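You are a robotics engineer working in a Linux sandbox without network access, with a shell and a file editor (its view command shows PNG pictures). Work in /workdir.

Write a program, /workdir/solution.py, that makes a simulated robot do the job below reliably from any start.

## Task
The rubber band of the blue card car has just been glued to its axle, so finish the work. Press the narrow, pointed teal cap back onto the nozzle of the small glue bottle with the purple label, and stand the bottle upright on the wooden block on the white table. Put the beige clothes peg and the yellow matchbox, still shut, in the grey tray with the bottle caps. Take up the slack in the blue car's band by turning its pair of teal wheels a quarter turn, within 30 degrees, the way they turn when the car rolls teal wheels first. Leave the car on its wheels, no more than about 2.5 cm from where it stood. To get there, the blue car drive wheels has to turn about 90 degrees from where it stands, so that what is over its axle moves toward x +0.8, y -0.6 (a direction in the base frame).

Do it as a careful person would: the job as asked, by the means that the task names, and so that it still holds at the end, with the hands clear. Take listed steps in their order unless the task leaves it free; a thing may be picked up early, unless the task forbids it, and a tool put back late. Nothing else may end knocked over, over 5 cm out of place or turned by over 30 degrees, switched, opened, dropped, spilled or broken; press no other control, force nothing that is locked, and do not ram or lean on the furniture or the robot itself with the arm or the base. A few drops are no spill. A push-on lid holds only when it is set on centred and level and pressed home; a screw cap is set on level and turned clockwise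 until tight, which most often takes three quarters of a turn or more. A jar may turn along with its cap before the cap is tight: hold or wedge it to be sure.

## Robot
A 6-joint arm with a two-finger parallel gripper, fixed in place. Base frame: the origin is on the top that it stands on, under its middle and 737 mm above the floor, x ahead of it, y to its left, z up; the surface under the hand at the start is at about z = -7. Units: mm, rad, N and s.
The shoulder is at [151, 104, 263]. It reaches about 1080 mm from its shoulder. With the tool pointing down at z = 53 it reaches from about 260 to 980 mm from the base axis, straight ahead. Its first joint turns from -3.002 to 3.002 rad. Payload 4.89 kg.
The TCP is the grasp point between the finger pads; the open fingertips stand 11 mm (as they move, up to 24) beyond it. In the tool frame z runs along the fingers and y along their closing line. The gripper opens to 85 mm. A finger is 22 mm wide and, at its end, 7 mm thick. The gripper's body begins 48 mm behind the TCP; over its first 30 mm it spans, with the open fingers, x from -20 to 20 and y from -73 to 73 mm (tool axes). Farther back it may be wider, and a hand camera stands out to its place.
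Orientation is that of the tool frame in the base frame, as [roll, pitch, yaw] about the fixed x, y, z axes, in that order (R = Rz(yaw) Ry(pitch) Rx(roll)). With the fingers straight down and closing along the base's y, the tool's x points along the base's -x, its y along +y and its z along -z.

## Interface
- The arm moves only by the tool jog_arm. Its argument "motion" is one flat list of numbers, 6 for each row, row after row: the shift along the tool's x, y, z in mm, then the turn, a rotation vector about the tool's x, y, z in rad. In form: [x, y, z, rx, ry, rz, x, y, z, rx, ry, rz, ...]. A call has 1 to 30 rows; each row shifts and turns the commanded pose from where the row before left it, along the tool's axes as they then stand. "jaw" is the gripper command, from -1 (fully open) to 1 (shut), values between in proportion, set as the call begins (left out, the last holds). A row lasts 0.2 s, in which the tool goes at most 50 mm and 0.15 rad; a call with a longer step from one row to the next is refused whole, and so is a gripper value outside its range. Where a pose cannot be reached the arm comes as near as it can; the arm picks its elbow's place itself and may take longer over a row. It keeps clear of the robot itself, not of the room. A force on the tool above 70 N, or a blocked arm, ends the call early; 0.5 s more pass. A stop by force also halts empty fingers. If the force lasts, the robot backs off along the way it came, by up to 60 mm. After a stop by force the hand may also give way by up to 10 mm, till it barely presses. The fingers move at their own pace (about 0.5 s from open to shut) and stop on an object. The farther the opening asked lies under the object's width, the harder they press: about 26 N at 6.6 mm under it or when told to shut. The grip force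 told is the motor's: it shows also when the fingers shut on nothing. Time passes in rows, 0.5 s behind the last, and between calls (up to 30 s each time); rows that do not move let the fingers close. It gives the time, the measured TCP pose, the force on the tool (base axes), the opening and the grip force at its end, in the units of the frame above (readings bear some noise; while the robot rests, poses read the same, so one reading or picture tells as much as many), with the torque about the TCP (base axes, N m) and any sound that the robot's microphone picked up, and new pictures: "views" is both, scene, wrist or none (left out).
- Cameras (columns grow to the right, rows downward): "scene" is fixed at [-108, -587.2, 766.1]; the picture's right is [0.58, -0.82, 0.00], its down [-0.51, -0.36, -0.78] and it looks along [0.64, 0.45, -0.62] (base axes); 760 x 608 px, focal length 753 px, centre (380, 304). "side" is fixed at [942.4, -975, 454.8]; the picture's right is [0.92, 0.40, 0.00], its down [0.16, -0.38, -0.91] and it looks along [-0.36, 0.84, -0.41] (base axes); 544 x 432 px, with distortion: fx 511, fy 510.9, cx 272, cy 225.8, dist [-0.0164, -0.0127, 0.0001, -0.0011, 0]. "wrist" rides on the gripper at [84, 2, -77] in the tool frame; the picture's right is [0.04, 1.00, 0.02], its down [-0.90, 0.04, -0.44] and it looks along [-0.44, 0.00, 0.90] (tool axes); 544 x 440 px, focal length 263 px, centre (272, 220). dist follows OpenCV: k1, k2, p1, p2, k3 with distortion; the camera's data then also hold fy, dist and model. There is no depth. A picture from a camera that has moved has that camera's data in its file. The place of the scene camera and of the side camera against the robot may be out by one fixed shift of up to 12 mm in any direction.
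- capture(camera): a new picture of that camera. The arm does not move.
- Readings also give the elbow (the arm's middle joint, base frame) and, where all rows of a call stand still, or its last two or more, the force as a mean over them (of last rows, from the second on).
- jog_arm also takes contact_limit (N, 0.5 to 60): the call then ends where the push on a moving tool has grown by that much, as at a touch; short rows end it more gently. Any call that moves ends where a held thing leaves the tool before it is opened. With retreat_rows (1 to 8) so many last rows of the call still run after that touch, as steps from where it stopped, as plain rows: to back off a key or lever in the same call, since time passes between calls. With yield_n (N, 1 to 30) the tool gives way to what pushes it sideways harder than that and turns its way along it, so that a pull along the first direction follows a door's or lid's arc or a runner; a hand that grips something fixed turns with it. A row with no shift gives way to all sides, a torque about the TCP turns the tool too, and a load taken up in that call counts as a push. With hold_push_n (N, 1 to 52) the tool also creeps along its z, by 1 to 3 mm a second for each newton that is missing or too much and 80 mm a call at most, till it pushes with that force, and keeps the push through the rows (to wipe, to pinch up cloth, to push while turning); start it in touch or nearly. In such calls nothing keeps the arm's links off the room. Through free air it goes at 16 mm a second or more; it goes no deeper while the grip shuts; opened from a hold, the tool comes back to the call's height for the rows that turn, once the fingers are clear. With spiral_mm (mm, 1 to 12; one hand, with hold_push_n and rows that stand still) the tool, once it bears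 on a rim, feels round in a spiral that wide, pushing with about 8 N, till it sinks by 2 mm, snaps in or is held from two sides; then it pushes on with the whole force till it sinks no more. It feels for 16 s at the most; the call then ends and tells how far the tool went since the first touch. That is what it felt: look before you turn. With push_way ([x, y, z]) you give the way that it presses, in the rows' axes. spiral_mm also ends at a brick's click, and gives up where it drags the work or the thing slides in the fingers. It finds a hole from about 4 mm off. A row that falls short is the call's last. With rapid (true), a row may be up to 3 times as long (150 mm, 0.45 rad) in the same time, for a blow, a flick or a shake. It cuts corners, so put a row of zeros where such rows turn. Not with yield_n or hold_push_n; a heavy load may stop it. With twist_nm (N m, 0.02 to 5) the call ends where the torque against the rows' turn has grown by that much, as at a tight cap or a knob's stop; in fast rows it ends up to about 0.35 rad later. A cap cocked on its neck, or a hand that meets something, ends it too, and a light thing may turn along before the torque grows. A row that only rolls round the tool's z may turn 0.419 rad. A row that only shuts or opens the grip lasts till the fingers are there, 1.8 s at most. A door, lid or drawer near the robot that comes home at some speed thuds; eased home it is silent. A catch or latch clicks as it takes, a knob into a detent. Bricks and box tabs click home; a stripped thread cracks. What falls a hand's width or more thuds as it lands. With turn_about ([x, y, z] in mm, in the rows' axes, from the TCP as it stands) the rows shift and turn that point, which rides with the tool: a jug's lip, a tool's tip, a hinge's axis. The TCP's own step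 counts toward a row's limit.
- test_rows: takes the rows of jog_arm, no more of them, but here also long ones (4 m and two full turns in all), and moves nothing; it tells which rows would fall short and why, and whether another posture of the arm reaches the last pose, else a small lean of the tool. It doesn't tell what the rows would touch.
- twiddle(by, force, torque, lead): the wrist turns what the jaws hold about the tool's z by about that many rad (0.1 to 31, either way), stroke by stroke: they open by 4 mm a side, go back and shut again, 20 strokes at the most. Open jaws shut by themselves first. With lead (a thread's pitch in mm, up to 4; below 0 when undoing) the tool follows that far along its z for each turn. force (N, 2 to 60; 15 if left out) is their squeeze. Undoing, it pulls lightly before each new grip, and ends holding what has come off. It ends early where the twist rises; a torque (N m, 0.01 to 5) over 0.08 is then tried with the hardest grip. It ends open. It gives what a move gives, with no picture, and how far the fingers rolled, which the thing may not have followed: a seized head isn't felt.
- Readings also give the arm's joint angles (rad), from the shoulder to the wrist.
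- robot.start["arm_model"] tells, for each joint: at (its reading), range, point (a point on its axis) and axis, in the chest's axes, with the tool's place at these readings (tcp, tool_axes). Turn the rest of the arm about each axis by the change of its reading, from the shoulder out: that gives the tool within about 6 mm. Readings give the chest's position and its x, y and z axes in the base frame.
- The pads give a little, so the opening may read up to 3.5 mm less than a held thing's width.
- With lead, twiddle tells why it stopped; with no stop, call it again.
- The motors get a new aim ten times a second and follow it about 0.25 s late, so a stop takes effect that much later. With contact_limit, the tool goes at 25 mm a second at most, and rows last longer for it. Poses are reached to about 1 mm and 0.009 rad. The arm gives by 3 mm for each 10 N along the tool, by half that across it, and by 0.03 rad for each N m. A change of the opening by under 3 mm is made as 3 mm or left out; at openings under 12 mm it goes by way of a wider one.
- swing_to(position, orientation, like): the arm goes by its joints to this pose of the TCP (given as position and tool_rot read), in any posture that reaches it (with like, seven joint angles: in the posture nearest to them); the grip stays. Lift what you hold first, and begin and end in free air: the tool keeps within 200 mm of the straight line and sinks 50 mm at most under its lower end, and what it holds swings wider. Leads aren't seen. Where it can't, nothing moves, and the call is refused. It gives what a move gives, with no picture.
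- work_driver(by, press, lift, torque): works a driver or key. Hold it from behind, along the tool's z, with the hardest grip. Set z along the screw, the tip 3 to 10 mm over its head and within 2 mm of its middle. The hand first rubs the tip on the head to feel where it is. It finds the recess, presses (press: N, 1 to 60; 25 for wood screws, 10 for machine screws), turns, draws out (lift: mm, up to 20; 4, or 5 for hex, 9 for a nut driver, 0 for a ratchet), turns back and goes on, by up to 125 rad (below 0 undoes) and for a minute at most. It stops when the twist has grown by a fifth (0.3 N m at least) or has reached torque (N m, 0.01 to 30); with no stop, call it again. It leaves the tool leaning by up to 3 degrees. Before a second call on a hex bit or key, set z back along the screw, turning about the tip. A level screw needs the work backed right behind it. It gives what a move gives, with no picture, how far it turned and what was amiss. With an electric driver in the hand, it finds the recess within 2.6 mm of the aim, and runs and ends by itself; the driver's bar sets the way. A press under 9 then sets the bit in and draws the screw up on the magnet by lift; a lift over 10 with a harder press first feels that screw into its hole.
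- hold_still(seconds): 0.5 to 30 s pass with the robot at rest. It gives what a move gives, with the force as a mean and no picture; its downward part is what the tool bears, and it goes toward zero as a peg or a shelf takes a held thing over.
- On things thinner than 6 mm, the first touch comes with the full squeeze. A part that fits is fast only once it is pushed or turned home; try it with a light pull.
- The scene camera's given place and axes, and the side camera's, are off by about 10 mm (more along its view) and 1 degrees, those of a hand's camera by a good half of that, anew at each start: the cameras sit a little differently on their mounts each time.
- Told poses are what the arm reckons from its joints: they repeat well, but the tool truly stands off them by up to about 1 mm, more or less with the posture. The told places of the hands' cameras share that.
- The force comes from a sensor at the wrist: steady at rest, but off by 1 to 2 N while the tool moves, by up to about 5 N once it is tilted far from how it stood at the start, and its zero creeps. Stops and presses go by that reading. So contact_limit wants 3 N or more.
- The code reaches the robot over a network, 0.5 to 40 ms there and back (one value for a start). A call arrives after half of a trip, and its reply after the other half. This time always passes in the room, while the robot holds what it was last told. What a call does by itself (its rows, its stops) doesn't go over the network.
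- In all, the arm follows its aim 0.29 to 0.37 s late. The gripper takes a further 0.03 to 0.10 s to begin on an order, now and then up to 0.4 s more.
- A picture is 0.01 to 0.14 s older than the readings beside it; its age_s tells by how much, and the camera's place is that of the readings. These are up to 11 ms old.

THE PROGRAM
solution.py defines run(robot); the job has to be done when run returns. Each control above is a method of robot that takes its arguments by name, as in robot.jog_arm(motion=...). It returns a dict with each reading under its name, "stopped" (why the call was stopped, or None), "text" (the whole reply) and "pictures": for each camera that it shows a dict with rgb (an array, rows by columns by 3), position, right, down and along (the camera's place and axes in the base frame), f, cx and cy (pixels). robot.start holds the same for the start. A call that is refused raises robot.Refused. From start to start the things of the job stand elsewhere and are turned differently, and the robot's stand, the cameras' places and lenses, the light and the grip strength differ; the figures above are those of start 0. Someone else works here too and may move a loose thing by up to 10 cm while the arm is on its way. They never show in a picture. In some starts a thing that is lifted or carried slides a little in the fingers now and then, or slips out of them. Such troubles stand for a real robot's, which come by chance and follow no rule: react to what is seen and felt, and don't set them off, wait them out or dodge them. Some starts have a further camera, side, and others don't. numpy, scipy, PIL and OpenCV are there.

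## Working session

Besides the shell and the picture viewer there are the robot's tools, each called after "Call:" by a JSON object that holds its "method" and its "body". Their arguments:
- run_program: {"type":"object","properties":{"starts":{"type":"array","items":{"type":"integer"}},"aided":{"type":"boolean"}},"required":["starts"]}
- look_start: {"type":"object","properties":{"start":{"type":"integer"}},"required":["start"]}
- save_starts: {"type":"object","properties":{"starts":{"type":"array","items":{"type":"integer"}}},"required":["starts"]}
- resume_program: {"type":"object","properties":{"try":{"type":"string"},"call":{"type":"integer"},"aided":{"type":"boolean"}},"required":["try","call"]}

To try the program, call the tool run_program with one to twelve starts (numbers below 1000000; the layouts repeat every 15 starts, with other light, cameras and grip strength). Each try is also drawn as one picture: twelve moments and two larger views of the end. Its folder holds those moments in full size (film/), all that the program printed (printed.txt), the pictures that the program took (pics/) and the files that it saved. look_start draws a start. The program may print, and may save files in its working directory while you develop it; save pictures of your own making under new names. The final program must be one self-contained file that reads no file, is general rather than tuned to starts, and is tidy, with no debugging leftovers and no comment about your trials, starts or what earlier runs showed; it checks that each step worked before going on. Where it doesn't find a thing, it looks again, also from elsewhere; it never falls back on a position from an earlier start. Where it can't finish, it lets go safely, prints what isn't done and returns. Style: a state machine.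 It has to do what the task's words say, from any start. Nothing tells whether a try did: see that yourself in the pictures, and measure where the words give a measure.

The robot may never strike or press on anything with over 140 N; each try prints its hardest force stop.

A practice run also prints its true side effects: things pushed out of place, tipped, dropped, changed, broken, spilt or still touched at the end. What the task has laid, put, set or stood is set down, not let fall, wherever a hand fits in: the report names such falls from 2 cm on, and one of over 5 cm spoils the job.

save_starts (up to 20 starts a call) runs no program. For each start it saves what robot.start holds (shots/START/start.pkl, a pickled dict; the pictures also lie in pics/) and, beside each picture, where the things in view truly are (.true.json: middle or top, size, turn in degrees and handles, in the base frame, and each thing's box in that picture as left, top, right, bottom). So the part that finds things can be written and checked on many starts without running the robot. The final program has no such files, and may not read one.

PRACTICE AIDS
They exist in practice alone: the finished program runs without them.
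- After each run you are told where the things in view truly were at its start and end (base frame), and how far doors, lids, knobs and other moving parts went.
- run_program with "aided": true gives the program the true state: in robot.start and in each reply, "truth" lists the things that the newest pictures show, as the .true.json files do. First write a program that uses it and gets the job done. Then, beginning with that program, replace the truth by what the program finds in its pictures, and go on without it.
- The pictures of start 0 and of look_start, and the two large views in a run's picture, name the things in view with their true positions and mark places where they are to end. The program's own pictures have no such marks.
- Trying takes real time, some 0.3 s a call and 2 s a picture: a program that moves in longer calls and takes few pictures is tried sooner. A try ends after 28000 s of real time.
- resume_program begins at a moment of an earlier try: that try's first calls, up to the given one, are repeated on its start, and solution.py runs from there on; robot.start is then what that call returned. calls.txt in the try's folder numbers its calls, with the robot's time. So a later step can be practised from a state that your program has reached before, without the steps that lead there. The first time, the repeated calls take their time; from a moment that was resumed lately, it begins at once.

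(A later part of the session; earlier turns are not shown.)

View /workdir/v/t.png

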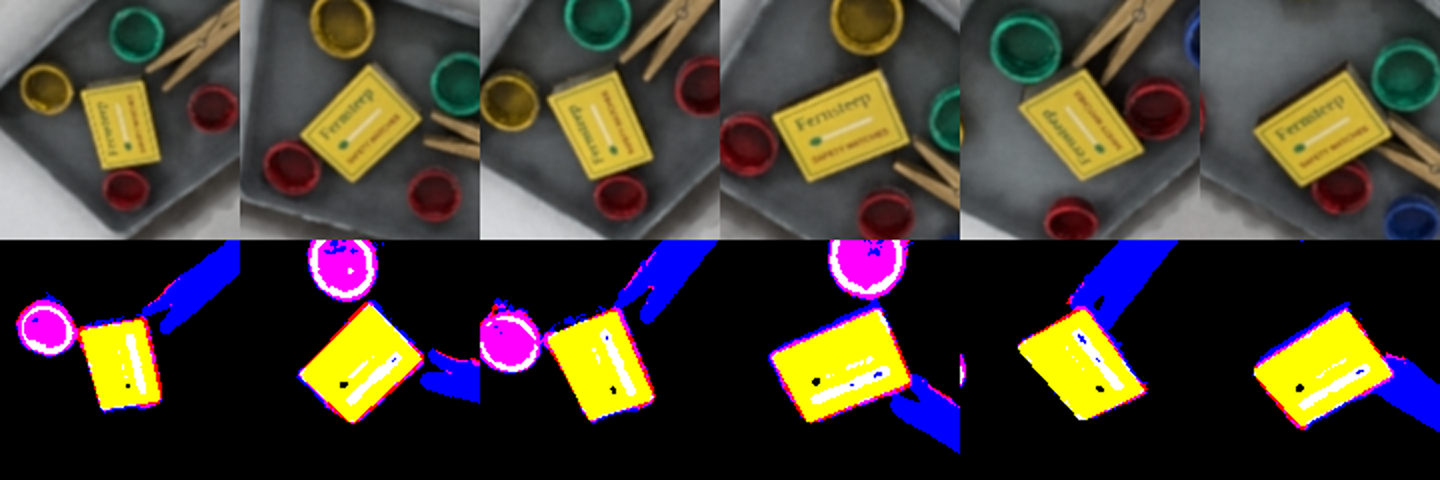

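```bash
cd /workdir && ls && wc -l src/* && cat src/a_arm.py src/b_view.py
```

```text
build.sh
dev.py
ed.py
lib0.py
mont.py
old_collect.py
pics
runs
shots
solution.py
src
start0
t_cal.py
t_car.py
t_col.py
t_fin.py
t_find.py
t_lab.py
t_room.py
t_shape.py
t_tray.py
t_tray2.py
t_wall.py
tab.py
v
  223 src/a_arm.py
  199 src/b_view.py
  104 src/c_fit.py
  289 src/d_things.py
  109 src/e_room.py
  334 src/f_worker.py
  271 src/g_job.py
   54 src/x_debug.py
 1583 total
"""Finish the rubber band car: cap the glue bottle, tidy up and wind the drive wheels.

Units are mm, rad and N, in the robot's base frame.
"""
from collections import Counter
from dataclasses import dataclass, replace
from enum import Enum
from functools import cached_property
from itertools import product

import cv2
import numpy as np
from scipy import ndimage
from scipy.optimize import least_squares
from scipy.spatial.transform import Rotation

UP = np.array([0.0, 0.0, 1.0])
FULL_GAP = 85.0
FINGER_WIDTH = 22.0
FINGER_THICKNESS = 7.0


class Setback(Exception):
    """A step did not work out and has to be tried afresh."""


# ---------------------------------------------------------------- geometry

def wrap(angle, period=2 * np.pi):
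    return (angle + period / 2) % period - period / 2


def heading(yaw):
    return np.array([np.cos(yaw), np.sin(yaw), 0.0])


def bearing(vector):
    return float(np.arctan2(vector[1], vector[0]))


def at(place, z):
    return np.array([place[0], place[1], z], float)


def apart(a, b):
    """Horizontal distance between two places."""
    return float(np.hypot(a[0] - b[0], a[1] - b[1]))


def turned(yaw, pitch=0.0):
    """Rotation that raises the x axis by pitch and then turns it to yaw."""
    cy, sy, cp, sp = np.cos(yaw), np.sin(yaw), np.cos(pitch), np.sin(pitch)
    return np.array([[cy * cp, -sy, -cy * sp], [sy * cp, cy, -sy * sp], [sp, 0.0, cp]])


def tip_length(gap):
    """How far the fingertips stand beyond the TCP at this opening."""
    return float(np.interp(gap, [0, 20, 40, 55, 70, 85], [24.3, 24.0, 22.3, 19.8, 16.2, 11.0]))


@dataclass(frozen=True)
class Pose:
    """A tool pose with a level closing line.

    The hand camera looks towards yaw, and a positive pitch points the fingers that way too.
    """
    point: np.ndarray
    yaw: float
    pitch: float = 0.0

    @property
    def axes(self):
        return turned(self.yaw, self.pitch) * [-1.0, 1.0, -1.0]

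    def shifted(self, shift):
        return replace(self, point=self.point + shift)

    def at_height(self, z):
        return replace(self, point=at(self.point, z))

    def apply(self, points):
        """Tool-frame points in the base frame."""
        return points @ self.axes.T + self.point

    def by_point(self, point):
        """The pose that has this tool-frame point where this one has the TCP."""
        return self.shifted(-self.axes @ point)

    @staticmethod
    def of_tips(place, lowest, gap, yaw, pitch=0.0):
        """The pose with the fingertips over place and their lowest corner at that height."""
        tips = at(place, lowest + FINGER_WIDTH / 2 * abs(np.sin(pitch)))
        return Pose(tips + turned(yaw, pitch)[:, 2] * tip_length(gap), yaw, pitch)


# ---------------------------------------------------------------- the arm

class Arm:
    """Absolute moves, reach and readings on top of the robot's relative jogs."""

    def __init__(self, robot):
        self.robot = robot
        self.reading = robot.start
        self.sounds = []
        model, chest = robot.start["arm_model"], np.array(robot.start["chest position"])
        joints = np.array(model["point"]) + chest
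        across = np.array(model["axis"][1])

        def link(a, b):
            return np.linalg.norm(np.cross(joints[b] - joints[a], across))

        self.pivot = joints[0]
        self.stretch = link(1, 3) + link(3, 4)
        self.wrist_link = apart(joints[5], joints[6])
        self.side_offset = (joints[5] - joints[0]) @ across
        self.hand_length = (np.array(model["tcp"]) + chest - joints[5]) @ model["axis"][6]
        self.roll_range = model["range"][6][1]

    @property
    def point(self):
        return np.array(self.reading["position"], float)

    @property
    def axes(self):
        return Rotation.from_euler("xyz", self.reading["tool_rot"]).as_matrix()

    @property
    def pose(self):
        axes = self.axes
        yaw = bearing(axes[:, 1]) - np.pi / 2
        return Pose(self.point, yaw, float(np.arctan2(axes[:, 2] @ heading(yaw), -axes[2, 2])))

    @property
    def gap(self):
        return self.reading["finger_gap"]

    @property
    def force(self):
        return np.array(self.reading.get("mean force", self.reading["ft_force"]), float)

    def outward(self, place):
        """The yaw of the arm's plane when its wrist is over place."""
        radius = max(apart(place, self.pivot), 2 * abs(self.side_offset))
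        return bearing(place[:2] - self.pivot[:2]) - np.arcsin(self.side_offset / radius)

    def reaches(self, pose, spare=5.0):
        x, y, z = pose.axes.T
        wrist = pose.point - self.hand_length * z
        plane = self.outward(wrist)
        link = np.cross(z, heading(plane + np.pi / 2))
        link /= np.linalg.norm(link)
        span = wrist - self.wrist_link * link - self.pivot
        ahead = span @ heading(plane)
        roll = np.arctan2(y @ link, -x @ link)
        return (ahead > max(165, 110 + 0.55 * span[2]) and np.hypot(ahead, span[2]) < self.stretch - spare
                and abs(roll) < self.roll_range - 0.12 and self.pivot[2] + span[2] > 150)

    def within_reach(self, pose):
        """The nearest pose on the line through the base that the arm reaches with ease."""
        way = heading(bearing(pose.point - self.pivot))
        for shift in sorted(range(-500, 300, 10), key=abs):
            if self.reaches(pose.shifted(way * shift), spare=8.0):
                return pose.shifted(way * shift)
        raise Setback("a pose is out of reach")

    def jog(self, rows, **options):
        """Run rows, in as many calls as it takes. Tells whether they were stopped."""
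        for first in range(0, len(rows), 30):
            motion = [float(value) for row in rows[first:first + 30] for value in row]
            self.reading = self.robot.jog_arm(motion=motion, **options)
            self.sounds += [line for line in self.reading["text"].splitlines() if line.startswith("heard")]
            if self.reading["stopped"]:
                return True
        return False

    def between(self, start, goal, step):
        """Poses along a straight line, with the wrist turning the way that its range allows."""
        planes = [self.outward(pose.point - self.hand_length * pose.axes[:, 2]) for pose in (start, goal)]
        turn = wrap(goal.yaw - planes[1]) - wrap(start.yaw - planes[0]) + wrap(planes[1] - planes[0])
        shift, nod = goal.point - start.point, goal.pitch - start.pitch
        count = int(max(np.linalg.norm(shift) / step, np.hypot(turn, nod) / 0.13)) + 1
        return [Pose(start.point + part * shift, start.yaw + part * turn, start.pitch + part * nod)
                for part in np.arange(1, count + 1) / count]

    def rows_through(self, poses, step):
        rows, point, axes = [], self.point, self.axes
        for start, goal in zip([self.pose, *poses], poses):
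            for pose in self.between(start, goal, step):
                spin = Rotation.from_matrix(axes.T @ pose.axes).as_rotvec()
                spin *= min(1.0, 0.149 / max(np.linalg.norm(spin), 1e-9))
                rows.append([*(axes.T @ (pose.point - point)), *spin])
                point, axes = pose.point, axes @ Rotation.from_rotvec(spin).as_matrix()
        return rows

    def move(self, *poses, step=45.0, gap=None, within=2.0):
        """Go through free air by way of the poses and end that near the last one."""
        options = {} if gap is None else {"jaw": self.jaw(gap)}
        for _ in range(4):
            if self.jog(self.rows_through(poses, step) + [[0.0] * 6], **options):
                raise Setback("a move was stopped: " + str(self.reading["stopped"]))
            poses = poses[-1:]
            miss = np.linalg.norm(poses[0].point - self.point)
            if miss <= within:
                return
        if miss > within + 3.0:
            raise Setback("the arm did not get where it was sent")

    def feel_to(self, pose, limit=4.0, step=5.0):
        """Go towards pose until something is touched. Tells whether it was."""
        return self.jog(self.rows_through([pose], step), contact_limit=limit)

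    def nudge(self, shift, step=2.0):
        """Shift the commanded pose, keeping what push there is, and take a steady force reading."""
        count = int(np.linalg.norm(shift) / step) + 1
        if self.jog([[*(self.axes.T @ shift / count), 0.0, 0.0, 0.0]] * count + [[0.0] * 6] * 3):
            raise Setback("a push was stopped: " + str(self.reading["stopped"]))

    @staticmethod
    def jaw(gap):
        return float(np.clip(1 - 2 * gap / FULL_GAP, -1, 1))

    def set_gap(self, gap):
        self.jog([[0.0] * 6] * 2, jaw=self.jaw(gap))


# ---------------------------------------------------------------- pictures

def box_corners(low, high):
    return np.array([[x, y, z] for x in (low[0], high[0]) for y in (low[1], high[1])
                     for z in (low[2], high[2])], float)


def gripper_parts(gap):
    """Corners of the gripper's convex parts in the tool frame."""
    tip, inner = tip_length(gap), gap / 2
    finger = [box_corners((-11, inner, tip - 40), (11, inner + 8, tip)),
              box_corners((-8, inner, tip - 50), (8, inner + 14, tip - 14)),
              np.vstack([box_corners((-19, inner, tip - 52), (19, inner + 16, tip - 38)),
                         box_corners((-19, 6, -80), (19, 73, -62)),
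                         box_corners((-14, 50, tip - 75), (14, 64 + gap / 9, tip - 80 + gap / 2.6))])]
    return finger + [part * [1, -1, 1] for part in finger] + [box_corners((-30, -38, -80), (30, 38, -48))]


class View:
    """A picture with the place of its camera, and the hand if the camera rides on it."""

    def __init__(self, picture, tool=None, mount=np.zeros(6)):
        self.picture, self.tool = picture, tool
        self.rgb = np.asarray(picture["rgb"], np.uint8)
        self.focal = float(picture["f"])
        self.centre = np.array([picture["cx"], picture["cy"]], float) - 0.5
        self.position = np.array(picture["position"], float)
        self.axes = np.array([picture["right"], picture["down"], picture["along"]], float)
        if tool is not None:
            tool_axes = tool[1]
            self.position = self.position + tool_axes @ mount[:3]
            self.axes = self.axes @ Rotation.from_rotvec(tool_axes @ mount[3:]).as_matrix().T
        if "dist" in picture:
            lens = np.array([[self.focal, 0, self.centre[0]], [0, picture["fy"], self.centre[1]], [0, 0, 1]])
            ideal = lens.copy()
            ideal[1, 1] = self.focal
            self.rgb = cv2.undistort(self.rgb, lens, np.array(picture["dist"], float), None, ideal)

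    def project(self, points):
        local = (points - self.position) @ self.axes.T
        return local[..., :2] / np.maximum(local[..., 2:], 1.0) * self.focal + self.centre

    def rays(self, pixels):
        flat = (np.asarray(pixels, float) - self.centre) / self.focal
        rays = np.concatenate([flat, np.ones_like(flat[..., :1])], -1) @ self.axes
        return rays / np.linalg.norm(rays, axis=-1, keepdims=True)

    def cast(self, pixels, z):
        """Where the pixels' rays meet the level plane at z."""
        rays = self.rays(pixels)
        return self.position + rays * (z - self.position[2]) / np.minimum(rays[..., 2:], -0.02)

    def grain(self, point):
        """Millimetres per pixel at a point."""
        return max((point - self.position) @ self.axes[2], 1.0) / self.focal

    def outline(self, points):
        """Mask of the convex hull of the points."""
        mask = np.zeros(self.rgb.shape[:2], np.uint8)
        pixels = np.clip(self.project(points), -5000, 5000).round().astype(np.int32)
        return cv2.fillConvexPoly(mask, cv2.convexHull(pixels), 1) > 0

    def sample(self, image, points):
        """The image's values at a grid of points, zero outside the picture."""
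        pixels = np.clip(self.project(points), -9, 9999).astype(np.float32)
        return cv2.remap(image.astype(np.float32), pixels, None, cv2.INTER_LINEAR)

    @cached_property
    def clear(self):
        """Pixels that the gripper does not cover."""
        covered = np.zeros(self.rgb.shape[:2], bool)
        if self.tool is not None:
            point, axes, gap = self.tool
            for part in gripper_parts(gap):
                covered |= self.outline(part @ axes.T + point)
        covered[[0, -1]] = covered[:, [0, -1]] = True
        return ~ndimage.binary_dilation(covered, iterations=2)

    @cached_property
    def balanced(self):
        """The picture scaled so that the white table is (1, 1, 1)."""
        image = cv2.GaussianBlur(self.rgb.astype(np.float32), (0, 0), 0.6) + 1
        pixels = image[self.clear][::7]
        level = pixels.mean(1)
        pixels = pixels[(level >= np.percentile(level, 35)) & (level <= np.percentile(level, 85))]
        tint = np.median(pixels / pixels.mean(1, keepdims=True), 0)
        return image / (tint * np.median(pixels)).astype(np.float32)

    @cached_property
    def hsv(self):
        return cv2.split(cv2.cvtColor(self.balanced, cv2.COLOR_RGB2HSV))

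    @cached_property
    def vividness(self):
        """Saturation, damped in the dark, which light and shade hardly change."""
        _, saturation, value = self.hsv
        return saturation * value / (value + 0.12)

    @cached_property
    def shade(self):
        return np.log(self.hsv[2])

    @cached_property
    def bare(self):
        """Pixels that show nothing but the table: pale, even and not very dark."""
        smooth = cv2.GaussianBlur(self.shade, (0, 0), 0.8)
        detail = np.abs(smooth - cv2.medianBlur(smooth, 5)) + np.abs(smooth - cv2.GaussianBlur(smooth, (0, 0), 1.5))
        covered = (self.vividness > 0.17) | (self.hsv[2] < 0.33) | (detail > 0.045)
        return self.clear & ~morph(covered & self.clear, cv2.MORPH_CLOSE, 3)


def level_grid(centre, half, cell, z):
    """Points of a level square around centre; rows run along y, columns along x."""
    steps = np.arange(-half, half + cell / 2, cell)
    x, y = np.meshgrid(centre[0] + steps, centre[1] + steps)
    return np.stack([x, y, np.full_like(x, z)], -1)


def match_marks(views, centre, table):
    """Pairs of pixels that show the same coloured corner in two views."""
    half, cell = 420.0, 1.2
    grid = level_grid(centre, half, cell, table)
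    plans = [np.clip(view.sample(view.vividness, grid) * 330 - 25, 0, 255).astype(np.uint8) for view in views]
    usable = []
    for view in views:
        steep = np.linalg.norm(grid - view.position, axis=-1) < 1.7 * (view.position[2] - table)
        seen = view.sample(ndimage.binary_erosion(view.clear, iterations=14), grid) > 0.5
        usable.append(cv2.erode((steep & seen).astype(np.uint8), np.ones((15, 15), np.uint8)))
    flow = dict(winSize=(15, 15), maxLevel=3)
    matches = []
    for second in range(len(views)):
        for first in range(second):
            marks = cv2.goodFeaturesToTrack(plans[first], 90, 0.01, 7, mask=usable[first] & usable[second],
                                            blockSize=5)
            if marks is None:
                continue
            there, found, error = cv2.calcOpticalFlowPyrLK(plans[first], plans[second], marks, None, **flow)
            back, _, _ = cv2.calcOpticalFlowPyrLK(plans[second], plans[first], there, None, **flow)
            good = (found[:, 0] > 0) & (np.linalg.norm(back - marks, axis=2)[:, 0] < 0.4) & (error[:, 0] < 14)
            if good.any():
                points = [np.c_[cells[good, 0] * cell + grid[0, 0, :2], np.full(good.sum(), table)]
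                          for cells in (marks, there)]
                matches.append((first, second, views[first].project(points[0]), views[second].project(points[1])))
    return matches


def steepest_rise(places, profile):
    slope = ndimage.gaussian_filter1d(profile, 3, order=1)
    peaks, _ = ndimage.label(slope > 0.6 * slope.max())
    weights = (slope - 0.6 * slope.max()) * (peaks == peaks[slope.argmax()]) + 1e-12
    return float(weights @ places / weights.sum())


def fingertip_corners(views):
    """Tool-frame places at which the outer corners of the open fingertips appear."""
    view = views[0]
    point, axes, gap = view.tool
    shade = np.median([other.hsv[2] for other in views], 0)
    outward, onward = np.arange(gap / 2 + 2, gap / 2 + 12, 0.1), np.arange(0, 15, 0.1)
    corners = []
    for side in (1, -1):
        y, z = np.meshgrid(outward * side, onward)
        face = view.sample(shade, np.stack([np.full_like(y, FINGER_WIDTH / 2), y, z], -1) @ axes.T + point)
        end = steepest_rise(onward, face[:, :25].mean(1))
        edge = steepest_rise(outward, face[(onward > end - 5) & (onward < end - 1.5)].mean(0))
        corners.append([FINGER_WIDTH / 2, side * edge, end])
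    return np.array(corners)


def calibrate_mount(views, matches):
    """The hand camera's shift and turn against its told place.

    Rays to the same mark have to meet, and the open fingertips have to appear where they are.
    """
    point, axes, gap = views[0].tool
    corners = np.array([[FINGER_WIDTH / 2, side * (gap / 2 + 6.6), 8.45] for side in (1, -1)]) @ axes.T + point
    spread = np.array([6.0, 6.0, 6.0, 0.012, 0.012, 0.012])

    def mounted(mount):
        return [View(view.picture, view.tool, mount) for view in views]

    def errors(mount, tips):
        moved, misses = mounted(mount), []
        for first, second, here, there in matches:
            normal = np.cross(moved[first].rays(here), moved[second].rays(there))
            base = moved[second].position - moved[first].position
            misses.append(normal @ base / (np.linalg.norm(normal, axis=1) + 1e-9))
        fingers = [] if tips is None else np.tile(0.15 * (moved[0].project(corners) - tips).ravel(), 300)
        return np.concatenate([*misses, fingers, 0.3 * mount / spread])

    mount, tips = np.zeros(6), None
    for tolerance in (3.0, 1.0, 0.7, 0.4):
        if tolerance < 1.0:
            moved = mounted(mount)
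            tips = moved[0].project(fingertip_corners(moved) @ axes.T + point)
        mount = least_squares(errors, mount, args=(tips,), x_scale=spread, loss="cauchy", f_scale=tolerance).x
    return mount
```

```bash
cd /workdir && cat src/c_fit.py src/d_things.py
```

```text
# ---------------------------------------------------------------- outlines

@dataclass(frozen=True)
class Colour:
    """Hues (degrees) and least saturation of single pixels, and the ranges for a whole patch."""
    hues: tuple
    least: float
    patch_hues: tuple
    patch_saturations: tuple

    def mask(self, view):
        hue, saturation, value = view.hsv
        return ((hue >= self.hues[0]) & (hue <= self.hues[1])
                & (saturation > self.least) & (saturation * value > 0.028))

    def suits(self, blob):
        hue, saturation = blob.tone
        return (self.patch_hues[0] <= hue <= self.patch_hues[1]
                and self.patch_saturations[0] <= saturation <= self.patch_saturations[1])


CAP_TEAL = Colour((168, 205), 0.22, (173, 198), (0.3, 1.0))
WHEEL_TEAL = Colour((145, 178), 0.25, (148, 174), (0.3, 1.0))
PURPLE = Colour((238, 300), 0.09, (248, 280), (0.12, 0.62))
WOOD = Colour((20, 47), 0.19, (28, 43), (0.22, 0.58))
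YELLOW = Colour((41, 66), 0.36, (44, 58), (0.42, 1.0))
BLUE = Colour((224, 256), 0.3, (231, 250), (0.42, 1.0))

COMPASS = np.array([heading(angle)[:2] for angle in np.linspace(0, 2 * np.pi, 32, endpoint=False)])


def morph(mask, operation, radius):
    width = 2 * int(round(radius)) + 1
    kernel = cv2.getStructuringElement(cv2.MORPH_ELLIPSE, (width, width))
    return cv2.morphologyEx(mask.astype(np.uint8), operation, kernel) > 0


class Blob:
    """A patch of a picture, and the rectangle that it covers on the level plane at z."""

    def __init__(self, view, contour, z):
        self.view, self.pixels = view, contour.reshape(-1, 2)
        self.area = cv2.contourArea(contour) + cv2.arcLength(contour, True) / 2
        self.extent = (self.pixels @ COMPASS.T).max(0) + 0.25
        centre, sides, angle = cv2.minAreaRect(view.cast(self.pixels, z)[:, :2].astype(np.float32))
        self.centre = at(centre, z)
        self.grain = view.grain(self.centre)
        self.length, self.width = max(sides) + self.grain, min(sides) + self.grain
        self.yaw = np.radians(angle) + (np.pi / 2 if sides[1] > sides[0] else 0.0)

    @cached_property
    def tone(self):
        """Hue and saturation of the patch's more vivid half."""
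        inside = cv2.fillPoly(np.zeros(self.view.rgb.shape[:2], np.uint8), [self.pixels], 1) > 0
        vividness = self.view.vividness[inside]
        colour = np.median(self.view.balanced[inside][vividness >= np.median(vividness)], 0)
        return cv2.cvtColor(colour[None, None], cv2.COLOR_RGB2HSV)[0, 0, :2]


def blobs_of(view, mask, z, lengths):
    contours, _ = cv2.findContours(mask.astype(np.uint8), cv2.RETR_LIST, cv2.CHAIN_APPROX_SIMPLE)
    blobs = [Blob(view, contour, z) for contour in contours if cv2.contourArea(contour, True) <= -8]
    return [blob for blob in blobs if lengths[0] <= blob.length <= lengths[1] and blob.grain < 3.2]


def sightings(views, colour, z, lengths, tidy=lambda view, mask: morph(mask, cv2.MORPH_CLOSE, 1)):
    """Groups of patches of this colour and length, one from each view, that lie at one place."""
    found = [[blob for blob in blobs_of(view, tidy(view, colour.mask(view)), z, lengths) if colour.suits(blob)]
             for view in views]
    for blob in found[0] if all(found) else []:
        group = [min(blobs, key=lambda other: apart(other.centre, blob.centre)) for blobs in found]
        if all(apart(other.centre, blob.centre) < 50 for other in group):
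            yield group


def fit_outline(blobs, shape, guess, spread):
    """Fit a convex shape(parameters, view) to blobs, with the parameters held near their guess.

    Gives the parameters and a misfit that is about 1 or less for the right thing.
    """
    guess, spread = np.array(guess, float), np.array(spread, float)

    def errors(steps):
        parameters = guess + steps * spread
        gaps = [((blob.view.project(shape(parameters, blob.view)) @ COMPASS.T).max(0) - blob.extent)
                / np.hypot(0.8, 0.6 / blob.grain) for blob in blobs]
        return np.r_[np.concatenate(gaps), 2 * steps]

    fit = least_squares(errors, np.zeros(len(guess)), max_nfev=30, ftol=1e-4)
    parameters = guess + fit.x * spread
    hulls = [cv2.convexHull(blob.view.project(shape(parameters, blob.view)).astype(np.float32)) for blob in blobs]
    filled = min(blob.area / max(cv2.contourArea(hull), 1.0) for blob, hull in zip(blobs, hulls))
    outline = np.mean(fit.fun[:-len(guess)] ** 2)
    return parameters, float(np.sqrt(outline + fit.x @ fit.x / 6) + 6 * max(0.0, 0.6 - filled))


def lathe(profile, foot, axis, scale=1.0):
    """Points on the rings (height, radius) of a round thing."""
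    across = np.cross(axis, UP if abs(axis[2]) < 0.7 else heading(0.0))
    across /= np.linalg.norm(across)
    ring = COMPASS @ np.array([across, np.cross(axis, across)])
    return np.concatenate([foot + scale * (height * axis + radius * ring) for height, radius in profile])


# ---------------------------------------------------------------- the things

# Usual sizes; each fit finds the actual one.
CAP_PROFILE = ((0.0, 7.4), (10.0, 7.2), (29.0, 5.8))
CAP_SIZE = np.array([16.0, 16.0, 29.0])
BOTTLE_SIZE = np.array([22.0, 22.0, 68.0])
CAP_SEAT = 43.0
LABEL_HEIGHTS, LABEL_RADIUS = (2.5, 25.0), 10.8
BLOCK_SIZE = np.array([89.0, 69.0, 22.0])
PEG_SIZE = np.array([69.0, 14.5, 10.0])
MATCHBOX_SIZE = np.array([53.0, 37.0, 15.0])
CHASSIS_SIZE = np.array([87.0, 42.0, 19.5])
WHEEL_RADIUS = 14.55
TRAY_SIZE, TRAY_FLOOR = np.array([195.0, 125.0, 20.0]), 4.0
BOTTLE_CAP_SIZE = np.array([30.0, 30.0, 11.5])
UNIT_BOX = box_corners((-0.5, -0.5, 0.0), (0.5, 0.5, 1.0))


@dataclass(frozen=True)
class Thing:
    """A thing as seen: the middle of its underside, and its size along yaw, across and up.

    A thing that does not rest on its usual face has fallen; yaw then points from base to top.
    """
    foot: np.ndarray
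    yaw: float
    size: np.ndarray
    scale: float
    misfit: float
    fallen: bool = False

    @property
    def top(self):
        return self.foot[2] + self.size[2]

    def local(self, points):
        return (points - self.foot) @ turned(self.yaw)

    def inset(self, points):
        """How far the points lie inside the footprint, which is round if as long as it is wide."""
        local = np.abs(self.local(points)[..., :2])
        if self.size[0] == self.size[1]:
            return self.size[0] / 2 - np.linalg.norm(local, axis=-1)
        excess = local - self.size[:2] / 2
        return -np.minimum(excess.max(-1), 0) - np.linalg.norm(np.maximum(excess, 0), axis=-1)

    def corners(self, margin=0.0):
        return UNIT_BOX * (self.size + [2 * margin, 2 * margin, 0]) @ turned(self.yaw).T + self.foot

    def hull(self):
        """Points over its underside and round its top edge."""
        ring = COMPASS if self.size[0] == self.size[1] else COMPASS / np.abs(COMPASS).max(1, keepdims=True)
        points = [[x / 2, y / 2, z] for x, y in ring for z in (0.0, 1.0)] + [[x / 5, y / 5, 0.0] for x, y in ring[::4]]
        return np.array(points) * self.size @ turned(self.yaw).T + self.foot


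def fit_thing(blobs, table, shape, size, yaw=0.0, fallen=False):
    """Fit shape(foot, yaw, scale, view): on the table, unless several views show that it rests higher."""
    def fit(guess, rise):
        return fit_outline(blobs, lambda p, view: shape(p[:3], p[3], p[4], view), guess, [25.0, 25.0, rise, 2.0, 0.06])

    best, misfit = fit([*at(blobs[0].centre, table), yaw, 1.0], 0.3)
    if len(blobs) > 1:
        raised, other_misfit = fit([*best[:4], 1.0], 30.0)
        if raised[2] > table + 8 and other_misfit < misfit:
            best, misfit = raised, other_misfit
    return Thing(best[:3], best[3], size * best[4], best[4], misfit, fallen)


def find_cap(views, table):
    def standing(foot, yaw, scale, view):
        return lathe(CAP_PROFILE, foot, UP, scale)

    def lying(foot, yaw, scale, view):
        base = foot + scale * (CAP_SIZE[0] / 2 * UP - CAP_SIZE[2] / 2 * heading(yaw))
        return lathe(CAP_PROFILE, base, turned(yaw, -0.05)[:, 0], scale)

    for blobs in sightings(views, CAP_TEAL, table + 12, (11, 75)):
        yield fit_thing(blobs, table, standing, CAP_SIZE)
        for yaw in (blobs[0].yaw, blobs[0].yaw + np.pi):
            yield fit_thing(blobs, table, lying, CAP_SIZE[::-1], yaw, fallen=True)


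def label_points(base, axis, scale, view):
    """The edges of that part of the bottle's label which faces the camera."""
    sideways = np.cross(axis, view.position - base)
    distance = np.linalg.norm(sideways) + 1e-6
    angles = np.linspace(-1, 1, 15)[:, None] * (np.arccos(min(LABEL_RADIUS * scale / distance, 0.95)) - 0.2)
    arc = (np.cos(angles) * np.cross(sideways, axis) + np.sin(angles) * sideways) * LABEL_RADIUS / distance
    return np.concatenate([base + scale * (height * axis + arc) for height in LABEL_HEIGHTS])


def find_bottle(views, table):
    def standing(foot, yaw, scale, view):
        return label_points(foot, UP, scale, view)

    def lying(middle, yaw, scale, view):
        base = middle + scale * (LABEL_RADIUS * UP - np.mean(LABEL_HEIGHTS) * heading(yaw))
        return label_points(base, heading(yaw), scale, view)

    def neck_shows(label, yaw):
        along, across = np.meshgrid(np.arange(18.0, 50.0), np.arange(-12.0, 13.0))
        strip = np.stack([along, across, np.full_like(along, LABEL_RADIUS)], -1) @ turned(yaw).T + label.foot
        return sum(np.abs(np.diff(view.sample(view.balanced, strip), axis=0)).mean() for view in views)

    def tidy(view, mask):
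        return morph(morph(mask, cv2.MORPH_OPEN, 1), cv2.MORPH_CLOSE, 3)

    for blobs in sightings(views, PURPLE, table + 14, (12, 80), tidy):
        yield fit_thing(blobs, table, standing, BOTTLE_SIZE)
        for yaw in blobs[0].yaw + np.arange(4) * np.pi / 4:
            label = fit_thing(blobs, table, lying, BOTTLE_SIZE[::-1], yaw, fallen=True)
            yaw = max((label.yaw, label.yaw + np.pi), key=lambda way: neck_shows(label, way))
            onward = label.scale * (BOTTLE_SIZE[2] / 2 - np.mean(LABEL_HEIGHTS))
            yield replace(label, foot=label.foot + onward * heading(yaw), yaw=yaw, misfit=label.misfit + 0.2)


def solid(size, taper=0.0):
    """The shape of a box that narrows along its length."""
    corners = UNIT_BOX * size
    corners[:, 1] *= 1 - taper * np.sign(corners[:, 0])
    return lambda foot, yaw, scale, view: scale * corners @ turned(yaw).T + foot


def face(size, axis):
    """The shape of whichever of a box's two faces across that axis is nearer to the camera."""
    def shape(foot, yaw, scale, view):
        corners = solid(size)(foot, yaw, scale, view)
        faces = corners[UNIT_BOX[:, axis] > 0.1], corners[UNIT_BOX[:, axis] < 0.1]
        return min(faces, key=lambda points: np.linalg.norm(points.mean(0) - view.position))
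    return shape


def pixels_for(view, table, length):
    """About how many pixels a length on the table takes up."""
    return length * view.focal / (1.15 * (view.position[2] - table))


def find_block(views, table):
    def tidy(view, mask):
        mask = morph(mask, cv2.MORPH_CLOSE, 1)
        bottle = morph(PURPLE.mask(view) | CAP_TEAL.mask(view), cv2.MORPH_OPEN, 1)
        whole = ndimage.binary_fill_holes(mask | morph(bottle, cv2.MORPH_DILATE, pixels_for(view, table, 9)))
        core = morph(whole, cv2.MORPH_OPEN, pixels_for(view, table, 13))
        return morph(mask & morph(core, cv2.MORPH_DILATE, pixels_for(view, table, 5)), cv2.MORPH_CLOSE,
                     pixels_for(view, table, 18))

    for blobs in sightings(views, WOOD, table + 15, (65, 150), tidy):
        for yaw in (blobs[0].yaw, blobs[0].yaw + np.pi / 2):
            yield fit_thing(blobs, table, solid(BLOCK_SIZE), BLOCK_SIZE, yaw)


def find_peg(views, table):
    def without_neighbours(view, mask):
        bulky = morph(mask, cv2.MORPH_OPEN, pixels_for(view, table, 18))
        others = morph(bulky | (view.vividness > 0.56), cv2.MORPH_DILATE, 2)
        return morph(mask & ~others, cv2.MORPH_CLOSE, 1)

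    def without_sticks(view, mask):
        mask = without_neighbours(view, mask)
        return mask & morph(morph(mask, cv2.MORPH_OPEN, pixels_for(view, table, 2.5)), cv2.MORPH_DILATE, 2)

    on_edge = PEG_SIZE[[0, 2, 1]]
    for tidy in (without_neighbours, without_sticks):
        for blobs in sightings(views, WOOD, table + 6, (48, 100), tidy):
            for yaw in (blobs[0].yaw, blobs[0].yaw + np.pi):
                yield fit_thing(blobs, table, solid(PEG_SIZE, taper=0.2), PEG_SIZE, yaw)
            yield fit_thing(blobs, table, solid(on_edge), on_edge, blobs[0].yaw)


def find_matchbox(views, table):
    for blobs in sightings(views, YELLOW, table + 15, (35, 110), lambda view, mask: morph(mask, cv2.MORPH_CLOSE, 2)):
        for yaw in (blobs[0].yaw, blobs[0].yaw + np.pi / 2):
            yield fit_thing(blobs, table, face(MATCHBOX_SIZE, 2), MATCHBOX_SIZE, yaw)
            for size in (MATCHBOX_SIZE[[0, 2, 1]], MATCHBOX_SIZE[[1, 2, 0]]):
                on_edge = fit_thing(blobs, table, face(size, 1), size, yaw, fallen=True)
                yield replace(on_edge, misfit=on_edge.misfit + 0.3)


def find_car(views, table):
    """The blue chassis; its yaw points to the teal wheels."""
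    def tidy(view, mask):
        return morph(morph(mask, cv2.MORPH_OPEN, 1), cv2.MORPH_CLOSE, pixels_for(view, table, 14))

    wheels = [blobs[0].centre for blobs in sightings(views[:1], WHEEL_TEAL, table + WHEEL_RADIUS, (14, 60))]
    for blobs in sightings(views, BLUE, table + CHASSIS_SIZE[2], (60, 120), tidy):
        car = fit_thing(blobs, table, face(CHASSIS_SIZE, 2), CHASSIS_SIZE, blobs[0].yaw)
        ahead = [car.local(wheel)[0] for wheel in wheels if 30 < apart(wheel, car.foot) < 72]
        if ahead and abs(np.mean(ahead)) > 25:
            yield replace(car, yaw=car.yaw + (np.pi if np.mean(ahead) < 0 else 0.0))


def find_tray(views, table):
    """A dark, cool grey rectangle around a cluster of coloured bottle caps."""
    last, rim = views[-1], table + TRAY_SIZE[2]
    discs = blobs_of(last, morph(last.vividness > 0.3, cv2.MORPH_CLOSE, 1), table + 10, (20, 190))
    caps = np.array([blob.centre for blob in discs if 16 < blob.width < 125
                     for _ in range(1 + int(blob.length / 55))]).reshape(-1, 3)
    run = np.linspace(-0.8, 0.8, 14)
    normals = np.repeat([[1.0, 0, 0], [-1, 0, 0], [0, 1, 0], [0, -1, 0]], len(run), 0)
    border = (normals + np.tile(run, 4)[:, None] * normals[:, [1, 0, 2]]) * TRAY_SIZE / 2
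    paleness = {view: view.shade + 8 * np.clip(view.balanced[..., 0] / view.balanced[..., 1] - 1, -0.1, 0.0)
                for view in views}

    def contrast(view, trials, depth):
        axes = Rotation.from_euler("z", trials[:, 2:3]).as_matrix().transpose(0, 2, 1)
        middles = np.c_[trials[:, :2], np.full(len(trials), rim)][:, None]
        outer, inner = [(border * trials[:, 3, None, None] + side * normals) @ axes + middles
                        for side in (depth, -depth)]
        seen = view.sample(view.clear, outer) * view.sample(view.clear, inner)
        step = np.tanh((view.sample(paleness[view], outer) - view.sample(paleness[view], inner)) / 1.2)
        return np.where(seen > 0.99, step, 0.2).mean(1)

    seeds = []
    for cap in caps:
        cluster = caps[np.linalg.norm(caps - cap, axis=1) < 110]
        if len(cluster) >= 3 and all(apart(cluster.mean(0), seed) > 30 for seed in seeds):
            seeds.append(cluster.mean(0))
    for seed in seeds:
        best = np.array([seed[0], seed[1], 0.0, 1.0])
        for reach, counts, depth in (((50, 50, 1.5, 0.04), (11, 11, 24, 2), 11.0),
                                     ((12, 12, 0.12, 0.1), (7, 7, 7, 7), 6.0),
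                                     ((5, 5, 0.05, 0.05), (7, 7, 7, 7), 3.0),
                                     ((2, 2, 0.02, 0.02), (5, 5, 5, 5), 2.0)):
            steps = np.meshgrid(*[np.linspace(-far, far, count) for far, count in zip(reach, counts)])
            trials = best + np.stack(steps, -1).reshape(-1, 4)
            best = trials[sum(contrast(view, trials, depth) for view in views).argmax()]
        clarity = np.mean([contrast(view, best[None], 6.0) for view in views])
        tray = Thing(at(best, table), best[2], TRAY_SIZE * best[3], best[3], 0.6 / max(clarity, 0.01))
        floor = last.outline(tray.corners(-15.0)) & last.clear
        if np.sum(tray.inset(caps) > 8) >= 3 and floor.any() and np.median(last.vividness[floor]) < 0.2:
            yield tray


def find_bottle_caps(views, tray):
    """The coloured or white rings on the tray's floor."""
    size = BOTTLE_CAP_SIZE * tray.scale
    grid = level_grid(tray.foot, 130, 1.0, tray.foot[2] + TRAY_FLOOR)
    inside = tray.inset(grid) > size[0] / 2 - 3
    marked = seen = 0.0
    for view in views:
        value = view.sample(view.hsv[2], grid + size[2] * UP)
        bright = (value / np.percentile(value[inside], 65) - 1.12) / 0.25
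        vivid = (view.sample(view.vividness, grid + 0.8 * size[2] * UP) - 0.22) / 0.2
        clear = view.sample(view.clear, grid + size[2] * UP)
        marked, seen = marked + np.clip(np.maximum(bright, vivid), 0, 1) * clear, seen + clear
    radius = np.hypot(*np.mgrid[-22:23, -22:23]) - size[0] / 2
    ring, around = (radius > -3.5) & (radius < -0.5), (radius > 1.5) & (radius < 4.5)
    marked = marked * (tray.inset(grid) > 1) / np.maximum(seen, 1.0)
    match = cv2.filter2D(marked, -1, ring / ring.sum() - around / around.sum()) * inside
    peaks = (match == ndimage.maximum_filter(match, 35)) & (match > 0.36)
    return [Thing(foot, 0.0, size, tray.scale, 0.0) for foot in grid[peaks]]


def find_wall(views, place):
    """The wall behind a place on the table, by its dark seam with the table: its normal and its distance."""
    cell = 2.0
    grid = level_grid(place, 900, cell, place[2])
    seam = weight = 0.0
    for view in views:
        groove = cv2.morphologyEx(view.shade, cv2.MORPH_BLACKHAT, np.ones((9, 9), np.uint8))
        usable = morph(view.clear & ~morph(~view.bare, cv2.MORPH_OPEN, 6), cv2.MORPH_ERODE, 4)
        trust = view.sample(usable, grid) * (400 / np.linalg.norm(grid - view.position, axis=-1)) ** 4
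        seam, weight = seam + view.sample(np.minimum(groove, 0.12) - 0.03, grid) * trust, weight + trust
    seam = (seam / (weight + 0.02)).astype(np.float32)
    beyond, along = np.arange(0.0, 450.0, 1.5), np.arange(-750, 750, 8)
    lines = []
    for yaw in bearing(place) + np.arange(-1.3, 1.3, 0.007):
        points = place + beyond[:, None, None] * heading(yaw) + along[:, None] * heading(yaw + np.pi / 2)
        cells = ((points - grid[0, 0])[..., :2] / cell).astype(np.float32)
        strength = ndimage.gaussian_filter1d(cv2.remap(seam, cells, None, cv2.INTER_LINEAR).mean(1), 1.5)
        lines.append((strength.max(), yaw, beyond[strength.argmax()]))
    _, yaw, distance = max(lines)
    return heading(yaw), place @ heading(yaw) + distance


FINDERS = {"cap": find_cap, "bottle": find_bottle, "block": find_block, "peg": find_peg,
           "matchbox": find_matchbox, "car": find_car, "tray": find_tray}


def find(kind, views, table, worst=2.0):
    """The things of that kind in the views, the best match first."""
    things = []
    for thing in sorted(FINDERS[kind](views, table), key=lambda thing: thing.misfit):
        if thing.misfit < worst and all(apart(thing.foot, other.foot) > 35 for other in things):
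            things.append(thing)
    return things
```

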